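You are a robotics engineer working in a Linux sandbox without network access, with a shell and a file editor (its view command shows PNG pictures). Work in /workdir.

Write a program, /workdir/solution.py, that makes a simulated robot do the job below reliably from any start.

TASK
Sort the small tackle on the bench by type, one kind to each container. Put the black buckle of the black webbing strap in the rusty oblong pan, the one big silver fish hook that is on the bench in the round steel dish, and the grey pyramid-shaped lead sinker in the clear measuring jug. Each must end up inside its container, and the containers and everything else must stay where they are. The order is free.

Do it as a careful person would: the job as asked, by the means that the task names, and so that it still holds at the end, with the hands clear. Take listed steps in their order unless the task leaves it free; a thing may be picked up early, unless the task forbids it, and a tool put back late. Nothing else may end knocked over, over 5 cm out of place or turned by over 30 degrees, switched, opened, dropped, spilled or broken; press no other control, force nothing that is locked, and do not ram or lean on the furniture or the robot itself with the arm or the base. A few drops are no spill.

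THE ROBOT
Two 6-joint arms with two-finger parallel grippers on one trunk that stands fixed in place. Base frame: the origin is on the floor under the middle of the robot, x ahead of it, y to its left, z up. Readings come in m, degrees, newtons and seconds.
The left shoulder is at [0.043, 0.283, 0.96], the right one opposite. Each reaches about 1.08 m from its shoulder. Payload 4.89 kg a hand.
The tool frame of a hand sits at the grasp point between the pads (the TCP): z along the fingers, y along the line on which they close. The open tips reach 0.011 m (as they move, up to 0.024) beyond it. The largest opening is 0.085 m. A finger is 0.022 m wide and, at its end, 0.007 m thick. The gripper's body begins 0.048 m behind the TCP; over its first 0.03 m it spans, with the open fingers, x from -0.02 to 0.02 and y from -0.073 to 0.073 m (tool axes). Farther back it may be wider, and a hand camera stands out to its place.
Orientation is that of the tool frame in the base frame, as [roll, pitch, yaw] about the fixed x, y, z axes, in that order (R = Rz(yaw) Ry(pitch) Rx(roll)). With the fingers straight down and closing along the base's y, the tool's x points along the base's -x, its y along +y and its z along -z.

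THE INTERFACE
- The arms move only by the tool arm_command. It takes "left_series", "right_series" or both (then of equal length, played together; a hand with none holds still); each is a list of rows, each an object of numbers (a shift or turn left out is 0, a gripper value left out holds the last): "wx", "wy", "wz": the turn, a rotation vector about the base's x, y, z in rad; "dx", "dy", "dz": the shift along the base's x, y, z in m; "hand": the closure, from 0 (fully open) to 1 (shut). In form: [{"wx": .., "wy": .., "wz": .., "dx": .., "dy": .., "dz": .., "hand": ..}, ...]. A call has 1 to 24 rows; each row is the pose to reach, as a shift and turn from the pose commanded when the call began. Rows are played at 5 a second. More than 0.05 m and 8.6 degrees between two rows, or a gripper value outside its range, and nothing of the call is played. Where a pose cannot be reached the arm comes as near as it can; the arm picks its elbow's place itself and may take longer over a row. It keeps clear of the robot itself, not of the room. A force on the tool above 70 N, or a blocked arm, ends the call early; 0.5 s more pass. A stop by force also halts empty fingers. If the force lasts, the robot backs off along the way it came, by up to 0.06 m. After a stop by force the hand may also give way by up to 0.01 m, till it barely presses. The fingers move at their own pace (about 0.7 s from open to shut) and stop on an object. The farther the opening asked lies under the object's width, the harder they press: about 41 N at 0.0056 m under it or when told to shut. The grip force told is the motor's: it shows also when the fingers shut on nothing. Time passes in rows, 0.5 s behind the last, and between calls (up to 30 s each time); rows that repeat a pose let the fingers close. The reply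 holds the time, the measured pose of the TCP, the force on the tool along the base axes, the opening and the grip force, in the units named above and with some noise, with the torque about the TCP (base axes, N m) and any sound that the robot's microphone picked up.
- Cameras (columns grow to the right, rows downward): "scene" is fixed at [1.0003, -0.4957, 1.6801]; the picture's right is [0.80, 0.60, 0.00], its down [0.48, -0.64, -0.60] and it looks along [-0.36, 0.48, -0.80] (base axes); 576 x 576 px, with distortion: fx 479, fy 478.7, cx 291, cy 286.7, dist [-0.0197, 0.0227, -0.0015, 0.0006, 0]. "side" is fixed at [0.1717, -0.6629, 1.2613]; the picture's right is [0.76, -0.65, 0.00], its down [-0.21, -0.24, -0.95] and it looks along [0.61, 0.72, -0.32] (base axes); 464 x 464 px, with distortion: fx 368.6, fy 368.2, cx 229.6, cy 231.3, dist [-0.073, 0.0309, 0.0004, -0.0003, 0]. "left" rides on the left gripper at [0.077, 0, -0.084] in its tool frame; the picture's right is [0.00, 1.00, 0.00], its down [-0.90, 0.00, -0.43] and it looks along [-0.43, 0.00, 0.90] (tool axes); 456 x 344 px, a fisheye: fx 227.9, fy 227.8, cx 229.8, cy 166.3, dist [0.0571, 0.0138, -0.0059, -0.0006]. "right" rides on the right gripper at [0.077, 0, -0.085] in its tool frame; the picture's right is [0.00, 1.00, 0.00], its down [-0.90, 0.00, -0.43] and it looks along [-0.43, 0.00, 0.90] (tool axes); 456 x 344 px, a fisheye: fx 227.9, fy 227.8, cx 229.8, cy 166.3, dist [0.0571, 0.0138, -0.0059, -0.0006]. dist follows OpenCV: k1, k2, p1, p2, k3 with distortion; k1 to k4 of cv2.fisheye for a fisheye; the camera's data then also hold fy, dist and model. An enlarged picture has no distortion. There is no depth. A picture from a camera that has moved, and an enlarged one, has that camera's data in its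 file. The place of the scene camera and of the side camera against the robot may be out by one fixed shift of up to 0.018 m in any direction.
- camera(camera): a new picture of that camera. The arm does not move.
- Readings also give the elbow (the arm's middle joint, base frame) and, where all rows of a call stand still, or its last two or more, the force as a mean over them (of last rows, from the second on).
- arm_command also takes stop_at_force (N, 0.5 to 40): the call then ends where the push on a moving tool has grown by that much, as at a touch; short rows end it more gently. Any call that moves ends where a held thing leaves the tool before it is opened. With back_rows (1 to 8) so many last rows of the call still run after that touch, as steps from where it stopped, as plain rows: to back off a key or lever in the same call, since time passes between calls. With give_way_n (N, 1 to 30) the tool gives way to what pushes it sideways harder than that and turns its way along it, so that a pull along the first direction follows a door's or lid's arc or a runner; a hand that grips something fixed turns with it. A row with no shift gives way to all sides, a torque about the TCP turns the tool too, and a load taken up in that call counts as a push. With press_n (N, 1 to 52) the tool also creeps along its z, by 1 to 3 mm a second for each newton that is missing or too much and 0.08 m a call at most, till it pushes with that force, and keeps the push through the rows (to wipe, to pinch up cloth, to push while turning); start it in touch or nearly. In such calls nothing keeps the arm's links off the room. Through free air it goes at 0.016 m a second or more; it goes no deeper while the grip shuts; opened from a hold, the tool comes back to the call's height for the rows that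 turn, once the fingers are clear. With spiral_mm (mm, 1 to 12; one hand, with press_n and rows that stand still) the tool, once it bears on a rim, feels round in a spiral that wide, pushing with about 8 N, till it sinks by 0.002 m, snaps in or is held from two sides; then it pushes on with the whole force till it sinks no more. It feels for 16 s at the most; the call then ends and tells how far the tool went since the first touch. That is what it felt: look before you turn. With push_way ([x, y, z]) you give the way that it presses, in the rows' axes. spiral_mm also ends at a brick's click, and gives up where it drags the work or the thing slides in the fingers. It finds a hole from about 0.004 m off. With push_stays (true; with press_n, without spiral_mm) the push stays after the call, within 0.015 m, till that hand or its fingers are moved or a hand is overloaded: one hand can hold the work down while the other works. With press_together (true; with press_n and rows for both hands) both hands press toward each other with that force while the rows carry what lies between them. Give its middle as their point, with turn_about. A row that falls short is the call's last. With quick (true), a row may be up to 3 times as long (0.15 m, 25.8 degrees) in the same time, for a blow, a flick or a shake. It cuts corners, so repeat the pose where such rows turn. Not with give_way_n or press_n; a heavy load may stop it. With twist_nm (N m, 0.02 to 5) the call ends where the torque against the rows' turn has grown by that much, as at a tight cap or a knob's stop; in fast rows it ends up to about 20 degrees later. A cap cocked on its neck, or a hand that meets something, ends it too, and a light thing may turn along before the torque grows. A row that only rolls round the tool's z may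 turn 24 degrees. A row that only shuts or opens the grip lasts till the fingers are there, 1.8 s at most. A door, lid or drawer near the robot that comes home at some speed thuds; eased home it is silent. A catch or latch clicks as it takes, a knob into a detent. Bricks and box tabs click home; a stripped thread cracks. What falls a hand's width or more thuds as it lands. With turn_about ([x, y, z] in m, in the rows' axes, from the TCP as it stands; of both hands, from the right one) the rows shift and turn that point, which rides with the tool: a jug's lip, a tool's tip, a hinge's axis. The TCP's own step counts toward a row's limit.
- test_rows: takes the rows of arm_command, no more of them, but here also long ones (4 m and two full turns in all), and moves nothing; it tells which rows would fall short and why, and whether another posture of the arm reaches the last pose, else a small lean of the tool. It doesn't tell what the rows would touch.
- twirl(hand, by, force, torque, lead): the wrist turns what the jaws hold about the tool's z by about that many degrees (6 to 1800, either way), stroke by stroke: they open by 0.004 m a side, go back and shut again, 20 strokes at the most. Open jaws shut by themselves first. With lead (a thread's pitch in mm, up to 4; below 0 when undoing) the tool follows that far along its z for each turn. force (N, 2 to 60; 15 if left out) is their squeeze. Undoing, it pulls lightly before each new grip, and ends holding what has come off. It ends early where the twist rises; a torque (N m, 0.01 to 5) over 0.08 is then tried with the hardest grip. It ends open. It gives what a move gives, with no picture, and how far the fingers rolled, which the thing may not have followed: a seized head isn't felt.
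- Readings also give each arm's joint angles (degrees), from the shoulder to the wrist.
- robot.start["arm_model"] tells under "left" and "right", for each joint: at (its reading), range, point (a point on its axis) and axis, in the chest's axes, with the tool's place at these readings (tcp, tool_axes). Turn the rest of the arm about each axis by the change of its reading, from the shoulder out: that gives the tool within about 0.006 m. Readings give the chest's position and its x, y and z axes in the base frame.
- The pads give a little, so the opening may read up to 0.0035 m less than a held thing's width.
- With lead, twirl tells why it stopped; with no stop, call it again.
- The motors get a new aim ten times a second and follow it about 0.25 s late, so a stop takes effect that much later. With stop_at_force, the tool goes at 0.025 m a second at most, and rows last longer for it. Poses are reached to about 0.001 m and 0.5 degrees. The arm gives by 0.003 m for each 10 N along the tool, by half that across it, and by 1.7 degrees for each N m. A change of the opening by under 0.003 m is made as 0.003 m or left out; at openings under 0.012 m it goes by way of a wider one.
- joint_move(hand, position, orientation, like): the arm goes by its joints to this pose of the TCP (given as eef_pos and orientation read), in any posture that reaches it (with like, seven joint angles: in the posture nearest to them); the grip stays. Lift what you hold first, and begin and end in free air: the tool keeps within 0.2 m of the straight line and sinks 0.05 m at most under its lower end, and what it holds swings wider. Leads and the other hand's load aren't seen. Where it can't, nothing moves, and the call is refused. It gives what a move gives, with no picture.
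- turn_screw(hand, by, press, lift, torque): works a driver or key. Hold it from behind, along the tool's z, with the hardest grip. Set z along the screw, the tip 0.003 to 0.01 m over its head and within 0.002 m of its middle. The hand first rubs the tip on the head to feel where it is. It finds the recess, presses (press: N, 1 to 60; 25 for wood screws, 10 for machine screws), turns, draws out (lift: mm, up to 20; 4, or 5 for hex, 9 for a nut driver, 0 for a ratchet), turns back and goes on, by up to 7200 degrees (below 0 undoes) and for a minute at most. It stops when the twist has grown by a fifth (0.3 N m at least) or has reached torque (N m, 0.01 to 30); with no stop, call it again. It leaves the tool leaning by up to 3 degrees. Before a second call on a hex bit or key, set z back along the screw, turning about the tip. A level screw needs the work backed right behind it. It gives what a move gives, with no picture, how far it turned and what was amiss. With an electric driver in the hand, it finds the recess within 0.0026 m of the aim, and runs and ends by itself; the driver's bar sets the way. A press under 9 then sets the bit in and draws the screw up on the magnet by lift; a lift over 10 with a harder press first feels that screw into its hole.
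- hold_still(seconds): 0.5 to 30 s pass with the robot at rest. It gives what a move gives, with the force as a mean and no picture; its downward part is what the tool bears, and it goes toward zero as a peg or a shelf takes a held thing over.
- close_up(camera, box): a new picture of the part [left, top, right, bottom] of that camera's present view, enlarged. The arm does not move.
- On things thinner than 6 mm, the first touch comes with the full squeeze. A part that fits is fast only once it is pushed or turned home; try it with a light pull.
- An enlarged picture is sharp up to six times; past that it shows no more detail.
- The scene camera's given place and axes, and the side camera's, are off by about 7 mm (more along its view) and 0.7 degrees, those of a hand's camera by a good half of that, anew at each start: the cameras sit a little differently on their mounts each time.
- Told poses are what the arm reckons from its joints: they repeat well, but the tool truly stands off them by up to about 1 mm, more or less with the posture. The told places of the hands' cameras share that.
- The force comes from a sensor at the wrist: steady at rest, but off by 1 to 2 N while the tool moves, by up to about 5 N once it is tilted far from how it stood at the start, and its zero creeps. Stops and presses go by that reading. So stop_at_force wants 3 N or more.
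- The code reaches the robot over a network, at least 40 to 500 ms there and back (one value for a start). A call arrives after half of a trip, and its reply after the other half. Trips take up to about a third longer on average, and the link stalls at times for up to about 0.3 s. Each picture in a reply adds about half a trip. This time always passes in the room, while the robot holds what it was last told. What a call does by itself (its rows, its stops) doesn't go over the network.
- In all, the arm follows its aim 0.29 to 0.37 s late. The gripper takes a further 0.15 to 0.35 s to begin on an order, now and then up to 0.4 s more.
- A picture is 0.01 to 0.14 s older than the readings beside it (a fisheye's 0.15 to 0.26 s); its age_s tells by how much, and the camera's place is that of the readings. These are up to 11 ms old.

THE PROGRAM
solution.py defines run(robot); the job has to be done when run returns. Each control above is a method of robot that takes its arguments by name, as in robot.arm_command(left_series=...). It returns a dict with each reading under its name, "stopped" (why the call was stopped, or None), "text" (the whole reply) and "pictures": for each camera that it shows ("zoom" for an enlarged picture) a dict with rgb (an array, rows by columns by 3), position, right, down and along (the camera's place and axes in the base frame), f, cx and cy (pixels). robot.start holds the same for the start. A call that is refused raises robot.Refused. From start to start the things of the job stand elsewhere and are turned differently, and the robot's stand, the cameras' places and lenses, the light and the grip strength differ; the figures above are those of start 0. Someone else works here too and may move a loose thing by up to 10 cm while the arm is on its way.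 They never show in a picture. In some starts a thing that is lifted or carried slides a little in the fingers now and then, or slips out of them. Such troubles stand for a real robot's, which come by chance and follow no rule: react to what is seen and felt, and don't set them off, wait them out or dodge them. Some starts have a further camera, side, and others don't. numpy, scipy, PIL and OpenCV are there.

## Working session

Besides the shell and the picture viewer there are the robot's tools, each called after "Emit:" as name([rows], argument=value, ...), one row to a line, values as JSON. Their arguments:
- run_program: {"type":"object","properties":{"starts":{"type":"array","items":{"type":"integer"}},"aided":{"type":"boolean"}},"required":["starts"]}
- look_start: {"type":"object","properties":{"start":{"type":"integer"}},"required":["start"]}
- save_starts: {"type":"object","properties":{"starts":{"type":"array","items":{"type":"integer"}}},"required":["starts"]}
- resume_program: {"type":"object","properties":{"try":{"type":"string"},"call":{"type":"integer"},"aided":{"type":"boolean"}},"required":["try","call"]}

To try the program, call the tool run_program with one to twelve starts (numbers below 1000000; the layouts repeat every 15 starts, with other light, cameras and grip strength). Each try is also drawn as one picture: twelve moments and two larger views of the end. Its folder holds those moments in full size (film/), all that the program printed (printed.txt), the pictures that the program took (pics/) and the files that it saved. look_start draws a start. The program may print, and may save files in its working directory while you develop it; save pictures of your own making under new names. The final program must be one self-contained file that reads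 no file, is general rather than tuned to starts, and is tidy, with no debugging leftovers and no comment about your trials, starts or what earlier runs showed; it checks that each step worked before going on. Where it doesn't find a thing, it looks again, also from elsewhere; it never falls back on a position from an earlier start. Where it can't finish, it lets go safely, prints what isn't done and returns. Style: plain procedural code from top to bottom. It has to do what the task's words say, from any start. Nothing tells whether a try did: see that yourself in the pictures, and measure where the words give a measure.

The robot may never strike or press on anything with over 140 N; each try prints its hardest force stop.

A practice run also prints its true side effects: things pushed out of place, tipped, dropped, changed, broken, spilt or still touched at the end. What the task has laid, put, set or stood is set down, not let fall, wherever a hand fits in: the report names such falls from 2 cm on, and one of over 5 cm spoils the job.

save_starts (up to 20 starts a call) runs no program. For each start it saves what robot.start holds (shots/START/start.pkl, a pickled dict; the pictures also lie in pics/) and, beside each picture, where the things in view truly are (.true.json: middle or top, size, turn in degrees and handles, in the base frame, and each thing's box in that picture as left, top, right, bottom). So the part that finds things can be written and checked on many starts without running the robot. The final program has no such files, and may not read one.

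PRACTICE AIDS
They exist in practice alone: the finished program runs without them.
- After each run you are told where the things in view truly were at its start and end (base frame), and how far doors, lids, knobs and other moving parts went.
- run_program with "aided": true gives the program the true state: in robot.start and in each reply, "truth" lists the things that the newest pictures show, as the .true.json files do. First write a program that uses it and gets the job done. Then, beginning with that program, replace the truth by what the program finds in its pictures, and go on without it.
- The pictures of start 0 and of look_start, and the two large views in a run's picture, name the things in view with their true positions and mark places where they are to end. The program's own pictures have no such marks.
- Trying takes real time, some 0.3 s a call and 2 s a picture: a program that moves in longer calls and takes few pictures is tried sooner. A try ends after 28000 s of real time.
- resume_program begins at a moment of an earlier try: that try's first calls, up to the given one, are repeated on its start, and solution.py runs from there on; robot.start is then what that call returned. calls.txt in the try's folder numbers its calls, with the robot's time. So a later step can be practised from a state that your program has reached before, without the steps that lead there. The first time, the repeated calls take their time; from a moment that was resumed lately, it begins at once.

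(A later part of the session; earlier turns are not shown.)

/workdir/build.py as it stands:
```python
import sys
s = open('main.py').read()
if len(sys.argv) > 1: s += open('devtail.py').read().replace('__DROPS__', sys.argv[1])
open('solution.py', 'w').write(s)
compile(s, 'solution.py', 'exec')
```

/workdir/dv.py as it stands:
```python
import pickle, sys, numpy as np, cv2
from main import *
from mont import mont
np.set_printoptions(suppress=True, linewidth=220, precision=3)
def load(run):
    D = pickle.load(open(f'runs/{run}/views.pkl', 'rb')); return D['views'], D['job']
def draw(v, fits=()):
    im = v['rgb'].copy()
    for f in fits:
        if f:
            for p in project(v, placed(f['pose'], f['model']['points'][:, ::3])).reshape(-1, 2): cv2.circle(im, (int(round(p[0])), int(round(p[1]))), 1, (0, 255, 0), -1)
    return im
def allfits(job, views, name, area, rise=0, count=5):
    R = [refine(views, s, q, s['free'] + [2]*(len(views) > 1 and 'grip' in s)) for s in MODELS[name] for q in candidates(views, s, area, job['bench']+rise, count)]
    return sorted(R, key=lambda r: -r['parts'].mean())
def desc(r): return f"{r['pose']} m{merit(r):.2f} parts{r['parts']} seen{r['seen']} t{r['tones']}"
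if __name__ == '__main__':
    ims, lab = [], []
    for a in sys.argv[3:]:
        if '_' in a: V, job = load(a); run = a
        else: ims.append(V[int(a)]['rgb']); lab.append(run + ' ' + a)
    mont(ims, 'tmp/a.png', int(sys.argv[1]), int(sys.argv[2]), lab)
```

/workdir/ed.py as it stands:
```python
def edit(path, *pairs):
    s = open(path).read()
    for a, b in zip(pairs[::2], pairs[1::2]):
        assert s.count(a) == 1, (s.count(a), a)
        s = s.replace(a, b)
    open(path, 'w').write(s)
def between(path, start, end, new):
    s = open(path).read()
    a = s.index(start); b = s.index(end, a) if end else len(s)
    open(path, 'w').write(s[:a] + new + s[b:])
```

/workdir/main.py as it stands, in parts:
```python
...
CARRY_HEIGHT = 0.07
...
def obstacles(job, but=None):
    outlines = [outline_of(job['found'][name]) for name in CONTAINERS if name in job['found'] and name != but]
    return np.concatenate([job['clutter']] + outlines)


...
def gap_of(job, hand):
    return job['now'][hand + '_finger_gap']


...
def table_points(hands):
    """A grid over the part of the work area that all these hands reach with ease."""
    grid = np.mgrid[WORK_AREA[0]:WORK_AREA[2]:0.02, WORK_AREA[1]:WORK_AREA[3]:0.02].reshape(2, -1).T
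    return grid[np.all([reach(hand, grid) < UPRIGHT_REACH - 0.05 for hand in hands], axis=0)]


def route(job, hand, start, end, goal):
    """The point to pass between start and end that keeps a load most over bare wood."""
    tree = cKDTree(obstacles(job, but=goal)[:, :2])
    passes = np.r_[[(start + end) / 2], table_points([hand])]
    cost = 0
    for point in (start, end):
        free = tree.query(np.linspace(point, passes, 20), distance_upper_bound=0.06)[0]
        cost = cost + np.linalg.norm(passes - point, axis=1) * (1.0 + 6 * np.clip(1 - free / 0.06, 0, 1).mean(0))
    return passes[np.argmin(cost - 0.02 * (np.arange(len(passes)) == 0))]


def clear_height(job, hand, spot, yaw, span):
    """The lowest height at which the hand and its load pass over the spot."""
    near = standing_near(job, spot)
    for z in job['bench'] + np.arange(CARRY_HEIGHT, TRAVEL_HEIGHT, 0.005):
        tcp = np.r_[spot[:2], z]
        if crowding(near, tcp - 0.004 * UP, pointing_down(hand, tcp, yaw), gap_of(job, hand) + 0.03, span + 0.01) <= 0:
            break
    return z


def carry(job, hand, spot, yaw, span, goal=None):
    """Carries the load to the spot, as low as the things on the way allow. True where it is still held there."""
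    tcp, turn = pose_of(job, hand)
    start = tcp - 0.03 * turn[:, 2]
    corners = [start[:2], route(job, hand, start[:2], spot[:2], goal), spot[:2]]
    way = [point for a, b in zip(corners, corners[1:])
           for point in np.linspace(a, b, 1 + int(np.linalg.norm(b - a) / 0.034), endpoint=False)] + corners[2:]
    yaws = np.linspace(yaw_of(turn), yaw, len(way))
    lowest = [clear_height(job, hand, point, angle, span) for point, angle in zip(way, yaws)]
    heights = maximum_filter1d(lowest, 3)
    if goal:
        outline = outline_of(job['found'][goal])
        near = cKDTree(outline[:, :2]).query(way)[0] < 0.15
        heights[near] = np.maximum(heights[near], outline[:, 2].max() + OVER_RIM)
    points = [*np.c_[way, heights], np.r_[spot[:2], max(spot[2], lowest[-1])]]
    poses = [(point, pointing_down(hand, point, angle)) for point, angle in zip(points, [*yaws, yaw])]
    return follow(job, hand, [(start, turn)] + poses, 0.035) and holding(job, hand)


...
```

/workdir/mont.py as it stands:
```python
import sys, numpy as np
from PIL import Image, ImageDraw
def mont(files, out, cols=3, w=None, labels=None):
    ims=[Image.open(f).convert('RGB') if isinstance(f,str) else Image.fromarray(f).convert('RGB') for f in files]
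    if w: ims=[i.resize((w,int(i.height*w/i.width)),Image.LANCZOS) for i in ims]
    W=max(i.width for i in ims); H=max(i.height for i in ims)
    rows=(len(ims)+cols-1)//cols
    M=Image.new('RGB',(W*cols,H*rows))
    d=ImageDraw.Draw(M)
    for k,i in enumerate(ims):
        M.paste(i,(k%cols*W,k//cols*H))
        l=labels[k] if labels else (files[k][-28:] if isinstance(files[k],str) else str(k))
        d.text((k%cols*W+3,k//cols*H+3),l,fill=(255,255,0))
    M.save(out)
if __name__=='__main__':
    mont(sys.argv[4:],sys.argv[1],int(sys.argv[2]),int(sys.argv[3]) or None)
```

```bash
cd /workdir && python - <<'E'
import re
from dv import *
ims, lab = [], []
for r in ('011_start28','011_start29','011_start30','011_start31'):
    V, job = load(r)
    ims.append(V[-2]['rgb']); lab.append(r)
V, job = load('011_start30')
L = open('runs/011_start30/log.txt').read()
ids = [int(x) for x in re.findall(r'FIND sinker \[(\d+)\].*False', L)][:3]
for i in ids: ims.append(V[i]['rgb']); lab.append(str(i))
V, job = load('011_start28')
L = open('runs/011_start28/log.txt').read()
ids = [int(x) for x in re.findall(r'FIND sinker \[(\d+)\].*False', L)][:1]
for i in ids: ims.append(V[i]['rgb']); lab.append('28 '+str(i))
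mont(ims, 'tmp/a.png', 4, 340, lab)
E
grep -A1 "   way" runs/011_start28/log.txt runs/011_start31/log.txt -h | cut -c1-170
```

```text
   way [0.053 0.07  0.07  0.07  0.07  0.07  0.07  0.1   0.1   0.1   0.15  0.15  0.183 0.183 0.185 0.185 0.185 0.185 0.185 0.185 0.185]
   move right t=142.5 p=[ 0.8719 -0.2695  0.1854] o=[179.9, 0.0, -170.2] F=[0.4, 0.1, -0.2] gap=0.0187 gf=20.2 stop=None off=0.8 
--
   way [0.052 0.07  0.07  0.08  0.08  0.08  0.08  0.08  0.08  0.08  0.08 ]
   move left t=206.7 p=[0.7179 0.2979 0.079 ] o=[-179.7, -0.1, 105.1] F=[-0.3, 0.3, 0.4] gap=0.0255 gf=0.0 stop=stopped in row 13 (left hand): the held thing left the too
--
   way [0.052 0.07  0.095 0.095 0.095 0.095 0.095 0.1   0.1   0.1   0.1   0.1   0.1   0.07 ]
   move right t=272.6 p=[ 0.6027 -0.2208  0.0692] o=[-180.0, -0.3, 150.2] F=[-0.4, -0.2, 1.1] gap=0.0248 gf=18.3 stop=None off=0.8 
--
   way [0.056 0.095 0.095 0.095 0.095 0.095 0.183 0.183 0.185 0.185 0.185 0.19  0.19  0.19 ]
   move right t=129.2 p=[ 0.8961 -0.1834  0.1899] o=[-179.3, 2.6, -154.9] F=[0.2, 0.3, -1.1] gap=0.0201 gf=16.0 stop=None off=0.5 
--
   way [0.053 0.15  0.15  0.15  0.15  0.15  0.15  0.12  0.1   0.1   0.1   0.1   0.095]
   move left t=184.2 p=[0.9306 0.3551 0.0937] o=[-179.9, -0.2, 170.0] F=[-0.3, -0.6, -0.7] gap=0.0301 gf=15.9 stop=None off=1.3 
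--
   way [0.054 0.07  0.07  0.07  0.07  0.09  0.095 0.1   0.1   0.1   0.095 0.095 0.095 0.095 0.095 0.095 0.095 0.095]
   move left t=243.0 p=[ 0.694  -0.1861  0.0935] o=[-179.6, 0.0, -105.2] F=[-0.1, -1.2, -0.3] gap=0.0248 gf=18.4 stop=None off=1.6 
```

View /workdir/tmp/a.png

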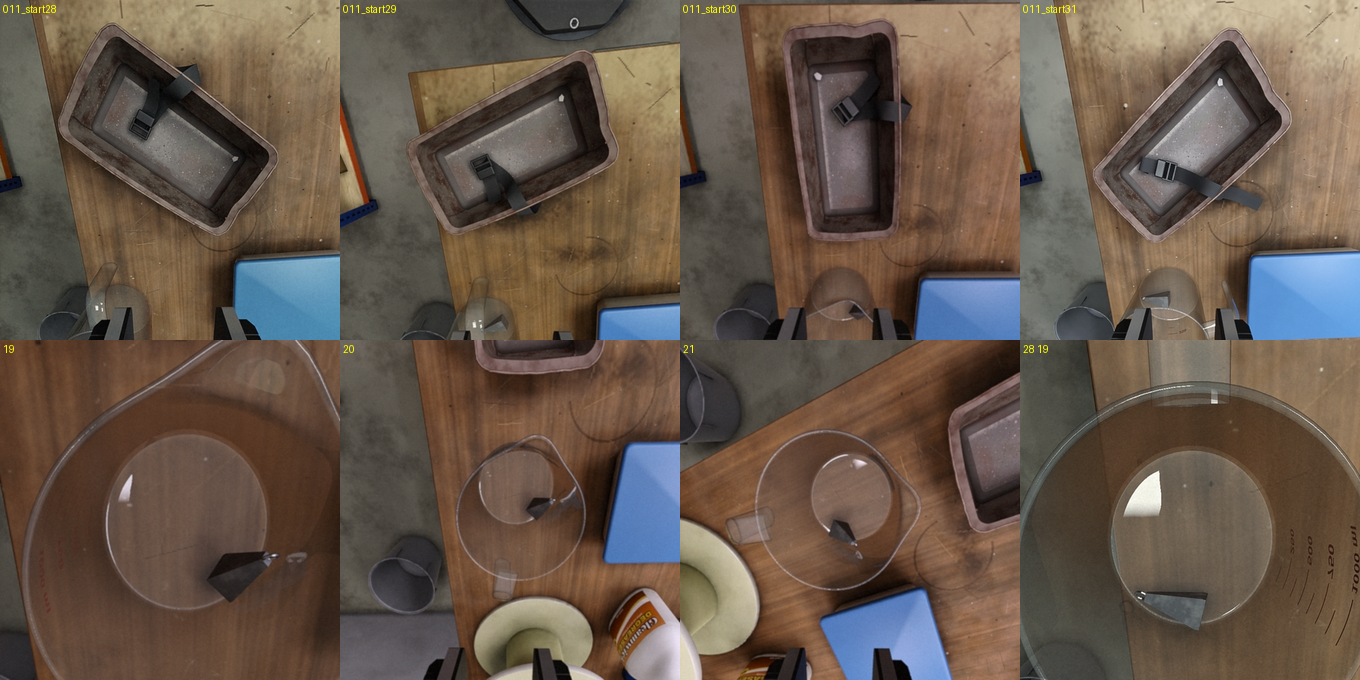

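```bash
cd /workdir && cat > e3.py <<'E'
from ed import *
edit('main.py',
 """    lowest = [clear_height(job, hand, point, angle, span) for point, angle in zip(way, yaws)]
    heights = maximum_filter1d(lowest, 3)
""", """    heights = maximum_filter1d([clear_height(job, hand, point, angle, span) for point, angle in zip(way, yaws)], 3)
""", "max(spot[2], lowest[-1])]]", "max(spot[2], job['bench'] + CARRY_HEIGHT)]]",
 "gap_of(job, hand) + 0.03, span + 0.01)", "gap_of(job, hand) + 0.02, span + 0.01)",
 """    tree = cKDTree(obstacles(job, but=goal)[:, :2])
    passes = np.r_[[(start + end) / 2], table_points([hand])]
    cost = 0
    for point in (start, end):
        free = tree.query(np.linspace(point, passes, 20), distance_upper_bound=0.06)[0]
        cost = cost + np.linalg.norm(passes - point, axis=1) * (1.0 + 6 * np.clip(1 - free / 0.06, 0, 1).mean(0))
    return passes[np.argmin(cost - 0.02 * (np.arange(len(passes)) == 0))]
""", """    points = obstacles(job, but=goal)
    berths = ((cKDTree(points[:, :2]), 0.06), (cKDTree(points[points[:, 2] > job['bench'] + 0.02, :2]), 0.11))
    passes = np.r_[[(start + end) / 2], table_points([hand])]
    cost = 0.02 * (np.arange(len(passes)) > 0)
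    for point, (tree, berth) in product((start, end), berths):
        free = tree.query(np.linspace(point, passes, 20), distance_upper_bound=berth)[0]
        cost += np.linalg.norm(passes - point, axis=1) * (0.5 + 4 * np.clip(1 - free / berth, 0, 1).mean(0))
    return passes[cost.argmin()]
""")
E
python e3.py && python build.py "{'sinker':[None,1.09,1.075],'hook':[None,1.09,1.075],'buckle':[None,1.07,1.04]}"
```

```text
(no output)
```

Emit:
run_program(starts=[32,33,34,35])

```text
start 32: the program ran to its end; ended at 1145 s after 671 calls; force stops 0; side effects: jug was pushed out of place; picture: runs/012_start32/film.png
truly, at the start (base frame, m): strap buckle middle [0.603, 0.046, 0.799], turned -85.0 degrees; rusty loaf pan middle [0.608, -0.194, 0.824], turned 172.0 degrees; big fishing hook middle [0.559, 0.488, 0.796], turned 104.0 degrees; steel parts dish middle [0.922, 0.225, 0.814], turned 84.0 degrees; small lead pyramid sinker middle [0.722, 0.297, 0.803], turned 120.0 degrees; measuring jug middle [0.808, -0.294, 0.867], turned -91.0 degrees; black webbing strap middle [0.615, 0.015, 0.798], its own corners [[0.607, 0.1, 0.795], [0.589, 0.098, 0.795], [0.596, 0.029, 0.796], [0.588, 0.013, 0.796]], 88% lying open
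truly, at the end (base frame, m): strap buckle middle [0.579, -0.095, 0.801], turned 163.0 degrees; rusty loaf pan middle [0.608, -0.194, 0.824], turned 172.0 degrees; big fishing hook middle [0.585, 0.481, 0.796], turned 90.0 degrees; steel parts dish middle [0.922, 0.225, 0.814], turned 84.0 degrees; small lead pyramid sinker middle [0.83, -0.349, 0.805], turned -93.0 degrees; measuring jug middle [0.836, -0.366, 0.867], turned -91.0 degrees
truly, parts that move: drive head switch turns from 0 (shut) to 48 (open) degrees: -0 at the start, -0 to -0 on the way, -0 at the end; speed dial turns from 0 (shut) to 240 (open) degrees: 0 at the start, 0 to 0 on the way, 0 at the end; counter zero key slides from 0 (shut) to 2 (open) mm: -0 at the start, -0 to -0 on the way, -0 at the end; take-up switch turns from 0 (shut) to 48 (open) degrees: -0 at the start, -0 to -0 on the way, -0 at the end; tool drawer slides from 0 (shut) to 320 (open) mm: 0 at the start, 0 to 0 on the way, 0 at the end; power switch turns from 0 (shut) to 48 (open) degrees: -0 at the start, -0 to -0 on the way, -0 at the end; kitchen scale tare button slides from 0 (shut) to 2 (open) mm: -0 at the start, -0 to -0 on the way, -0 at the end; degreaser bottle trigger turns from 0 (shut) to 20 (open) degrees: -0 at the start, -0 to -0 on the way, -0 at the end
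The sinker lies in the jug.
Not done: the hook could not be brought into the dish.
Not done: the buckle is not found.
SLIP place-jug-failed dropped-sinker dropped-sinker SLIP place-dish-failed no-hook no-hook no-hook pick-hook-failed no-hook no-hook no-hook pick-hook-failed no-hook pick-hook-failed no-hook pick-hook-failed pick-hook-failed no-hook pick-hook-failed no-hook no-hook pick-hook-failed no-hook no-hook pi cpu 230

start 33: the program ran to its end; ended at 1571 s after 638 calls; force stops 0; side effects: none; picture: runs/012_start33/film.png
truly, at the start (base frame, m): strap buckle middle [0.686, 0.279, 0.798], turned 83.0 degrees; rusty loaf pan middle [0.57, -0.01, 0.821], turned -174.0 degrees; big fishing hook middle [0.507, 0.113, 0.795], turned -133.0 degrees; steel parts dish middle [0.801, 0.307, 0.813], turned -178.0 degrees; small lead pyramid sinker middle [0.644, 0.394, 0.804], turned 132.0 degrees; measuring jug middle [0.864, -0.192, 0.866], turned -160.0 degrees; drive head switch middle [0.799, 0.438, 0.884], turned to -0.0 degrees (shut 0.0, open 48.0); speed dial middle [0.801, 0.507, 0.875], turned to 0.0 degrees (shut 0.0, open 240.0); take-up switch middle [0.786, 0.573, 0.884], turned to -0.0 degrees (shut 0.0, open 48.0); black webbing strap middle [0.681, 0.312, 0.797], its own corners [[0.671, 0.227, 0.794], [0.688, 0.225, 0.794], [0.696, 0.295, 0.795], [0.708, 0.308, 0.795]], 88% lying open
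truly, at the end (base frame, m): strap buckle middle [0.742, 0.262, 0.797], turned -71.0 degrees; rusty loaf pan middle [0.57, -0.01, 0.821], turned -174.0 degrees; big fishing hook middle [0.727, 0.258, 0.802], turned 161.0 degrees; steel parts dish middle [0.801, 0.307, 0.813], turned -178.0 degrees; small lead pyramid sinker middle [0.888, -0.18, 0.808], turned 17.0 degrees; measuring jug middle [0.875, -0.199, 0.866], turned -149.0 degrees
truly, parts that move: drive head switch turns from 0 (shut) to 48 (open) degrees: -0 at the start, -0 to -0 on the way, -0 at the end; speed dial turns from 0 (shut) to 240 (open) degrees: 0 at the start, 0 to 0 on the way, 0 at the end; take-up switch turns from 0 (shut) to 48 (open) degrees: -0 at the start, -0 to -0 on the way, -0 at the end; counter zero key slides from 0 (shut) to 2 (open) mm: -0 at the start, -0 to -0 on the way, -0 at the end; tool drawer slides from 0 (shut) to 320 (open) mm: 0 at the start, 0 to 0 on the way, 0 at the end; power switch turns from 0 (shut) to 48 (open) degrees: -0 at the start, -0 to -0 on the way, -0 at the end; kitchen scale tare button slides from 0 (shut) to 2 (open) mm: -0 at the start, -0 to -0 on the way, -0 at the end; degreaser bottle trigger turns from 0 (shut) to 20 (open) degrees: -0 at the start, -0 to -0 on the way, -0 at the end
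The sinker lies in the jug.
Not done: the hook is not found.
Not done: the buckle is not found.
dropped-sinker dropped-sinker no-sinker dropped-sinker pick-sinker-failed place-jug-failed dropped-hook pick-hook-failed pick-hook-failed pick-hook-failed dropped-hook pick-hook-failed no-hook no-hook no-hook no-hook no-hook no-hook no-hook no-hook no-hook no-hook no-hook no-hook no-buckle no-buckle cpu 326

start 34: the program ran to its end; ended at 1527 s after 768 calls; force stops 0; side effects: none; picture: runs/012_start34/film.png
truly, at the start (base frame, m): strap buckle middle [0.625, -0.022, 0.802], turned -152.0 degrees; rusty loaf pan middle [0.564, -0.219, 0.825], turned -78.0 degrees; big fishing hook middle [0.702, 0.422, 0.799], turned 149.0 degrees; steel parts dish middle [0.933, 0.179, 0.819], turned 107.0 degrees; small lead pyramid sinker middle [0.522, 0.069, 0.807], turned 35.0 degrees; measuring jug middle [0.754, -0.364, 0.87], turned 160.0 degrees
truly, at the end (base frame, m): strap buckle middle [0.622, -0.054, 0.81], turned -151.0 degrees; rusty loaf pan middle [0.564, -0.219, 0.825], turned -78.0 degrees; big fishing hook middle [0.88, 0.244, 0.799], turned -167.0 degrees; steel parts dish middle [0.918, 0.179, 0.819], turned 94.0 degrees; small lead pyramid sinker middle [0.766, -0.387, 0.809], turned 103.0 degrees; measuring jug middle [0.767, -0.369, 0.87], turned 158.0 degrees
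truly, parts that move: drive head switch turns from 0 (shut) to 48 (open) degrees: -0 at the start, -0 to -0 on the way, -0 at the end; speed dial turns from 0 (shut) to 240 (open) degrees: 0 at the start, 0 to 0 on the way, 0 at the end; take-up switch turns from 0 (shut) to 48 (open) degrees: -0 at the start, -0 to -0 on the way, -0 at the end; tool drawer slides from 0 (shut) to 320 (open) mm: 0 at the start, 0 to 0 on the way, 0 at the end; counter zero key slides from 0 (shut) to 2 (open) mm: -0 at the start, -0 to -0 on the way, -0 at the end; power switch turns from 0 (shut) to 48 (open) degrees: -0 at the start, -0 to -0 on the way, -0 at the end; degreaser bottle trigger turns from 0 (shut) to 20 (open) degrees: -0 at the start, -0 to -0 on the way, -0 at the end; tackle drawer slides from 0 (shut) to 320 (open) mm: 0 at the start, 0 to 0 on the way, 0 at the end
The sinker lies in the jug.
Not done: the hook is not found.
Not done: the buckle is not found.
dropped-sinker dropped-sinker no-sinker SLIP place-jug-failed no-sinker no-jug no-sinker no-sinker dropped-hook dropped-hook pick-hook-failed pick-hook-failed pick-hook-failed pick-hook-failed pick-hook-failed pick-hook-failed pick-hook-failed pick-hook-failed pick-hook-failed pick-hook-failed no-ho cpu 285

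start 35: the program ran to its end; ended at 1568 s after 769 calls; force stops 0; side effects: none; picture: runs/012_start35/film.png
truly, at the start (base frame, m): strap buckle middle [0.647, 0.112, 0.806], turned 156.0 degrees; rusty loaf pan middle [0.492, -0.291, 0.829], turned -87.0 degrees; big fishing hook middle [0.672, 0.181, 0.803], turned -130.0 degrees; steel parts dish middle [0.835, 0.202, 0.823], turned 90.0 degrees; small lead pyramid sinker middle [0.593, 0.288, 0.81], turned -156.0 degrees; measuring jug middle [0.747, -0.325, 0.873], turned 60.0 degrees; drive head switch middle [0.792, 0.338, 0.891], turned to -0.0 degrees (shut 0.0, open 48.0); speed dial middle [0.801, 0.406, 0.882], turned to 0.0 degrees (shut 0.0, open 240.0); take-up switch middle [0.795, 0.473, 0.891], turned to -0.0 degrees (shut 0.0, open 48.0); black webbing strap middle [0.614, 0.117, 0.804], its own corners [[0.692, 0.082, 0.801], [0.699, 0.098, 0.801], [0.635, 0.126, 0.803], [0.625, 0.142, 0.803]], 88% lying open; counter zero key middle [0.86, 0.332, 0.872], slid to -0.0 (shut 0.0, open 0.002); power switch middle [0.796, 0.533, 0.891], turned to -0.0 degrees (shut 0.0, open 48.0)
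truly, at the end (base frame, m): strap buckle middle [0.49, -0.232, 0.807], turned 74.0 degrees; rusty loaf pan middle [0.492, -0.291, 0.829], turned -87.0 degrees; big fishing hook middle [0.781, 0.139, 0.803], turned 151.0 degrees; steel parts dish middle [0.827, 0.188, 0.823], turned 91.0 degrees; small lead pyramid sinker middle [0.8, -0.216, 0.823], turned 128.0 degrees; measuring jug middle [0.724, -0.35, 0.873], turned 76.0 degrees; white plastic chip middle [0.524, -0.368, 0.806], turned -77.0 degrees
truly, parts that move: drive head switch turns from 0 (shut) to 48 (open) degrees: -0 at the start, -0 to -0 on the way, -0 at the end; speed dial turns from 0 (shut) to 240 (open) degrees: 0 at the start, 0 to 0 on the way, 0 at the end; take-up switch turns from 0 (shut) to 48 (open) degrees: -0 at the start, -0 to -0 on the way, -0 at the end; counter zero key slides from 0 (shut) to 2 (open) mm: -0 at the start, -0 to -0 on the way, -0 at the end; power switch turns from 0 (shut) to 48 (open) degrees: -0 at the start, -0 to -0 on the way, -0 at the end; tool drawer slides from 0 (shut) to 320 (open) mm: 0 at the start, 0 to 0 on the way, 0 at the end; kitchen scale tare button slides from 0 (shut) to 2 (open) mm: -0 at the start, -0 to -0 on the way, -0 at the end; degreaser bottle trigger turns from 0 (shut) to 20 (open) degrees: -0 at the start, -0 to -0 on the way, -0 at the end
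Not done: the sinker is not found.
Not done: the hook is not found.
The buckle left the hand in the pan; it is not made out there, nor anywhere else.
SLIP place-jug-failed no-sinker no-sinker no-sinker dropped-sinker pick-sinker-failed pick-sinker-failed pick-sinker-failed pick-sinker-failed pick-sinker-failed pick-sinker-failed dropped-sinker no-sinker no-sinker no-sinker no-sinker no-sinker no-sinker no-sinker no-sinker no-sinker no-sinker no-s cpu 369
```

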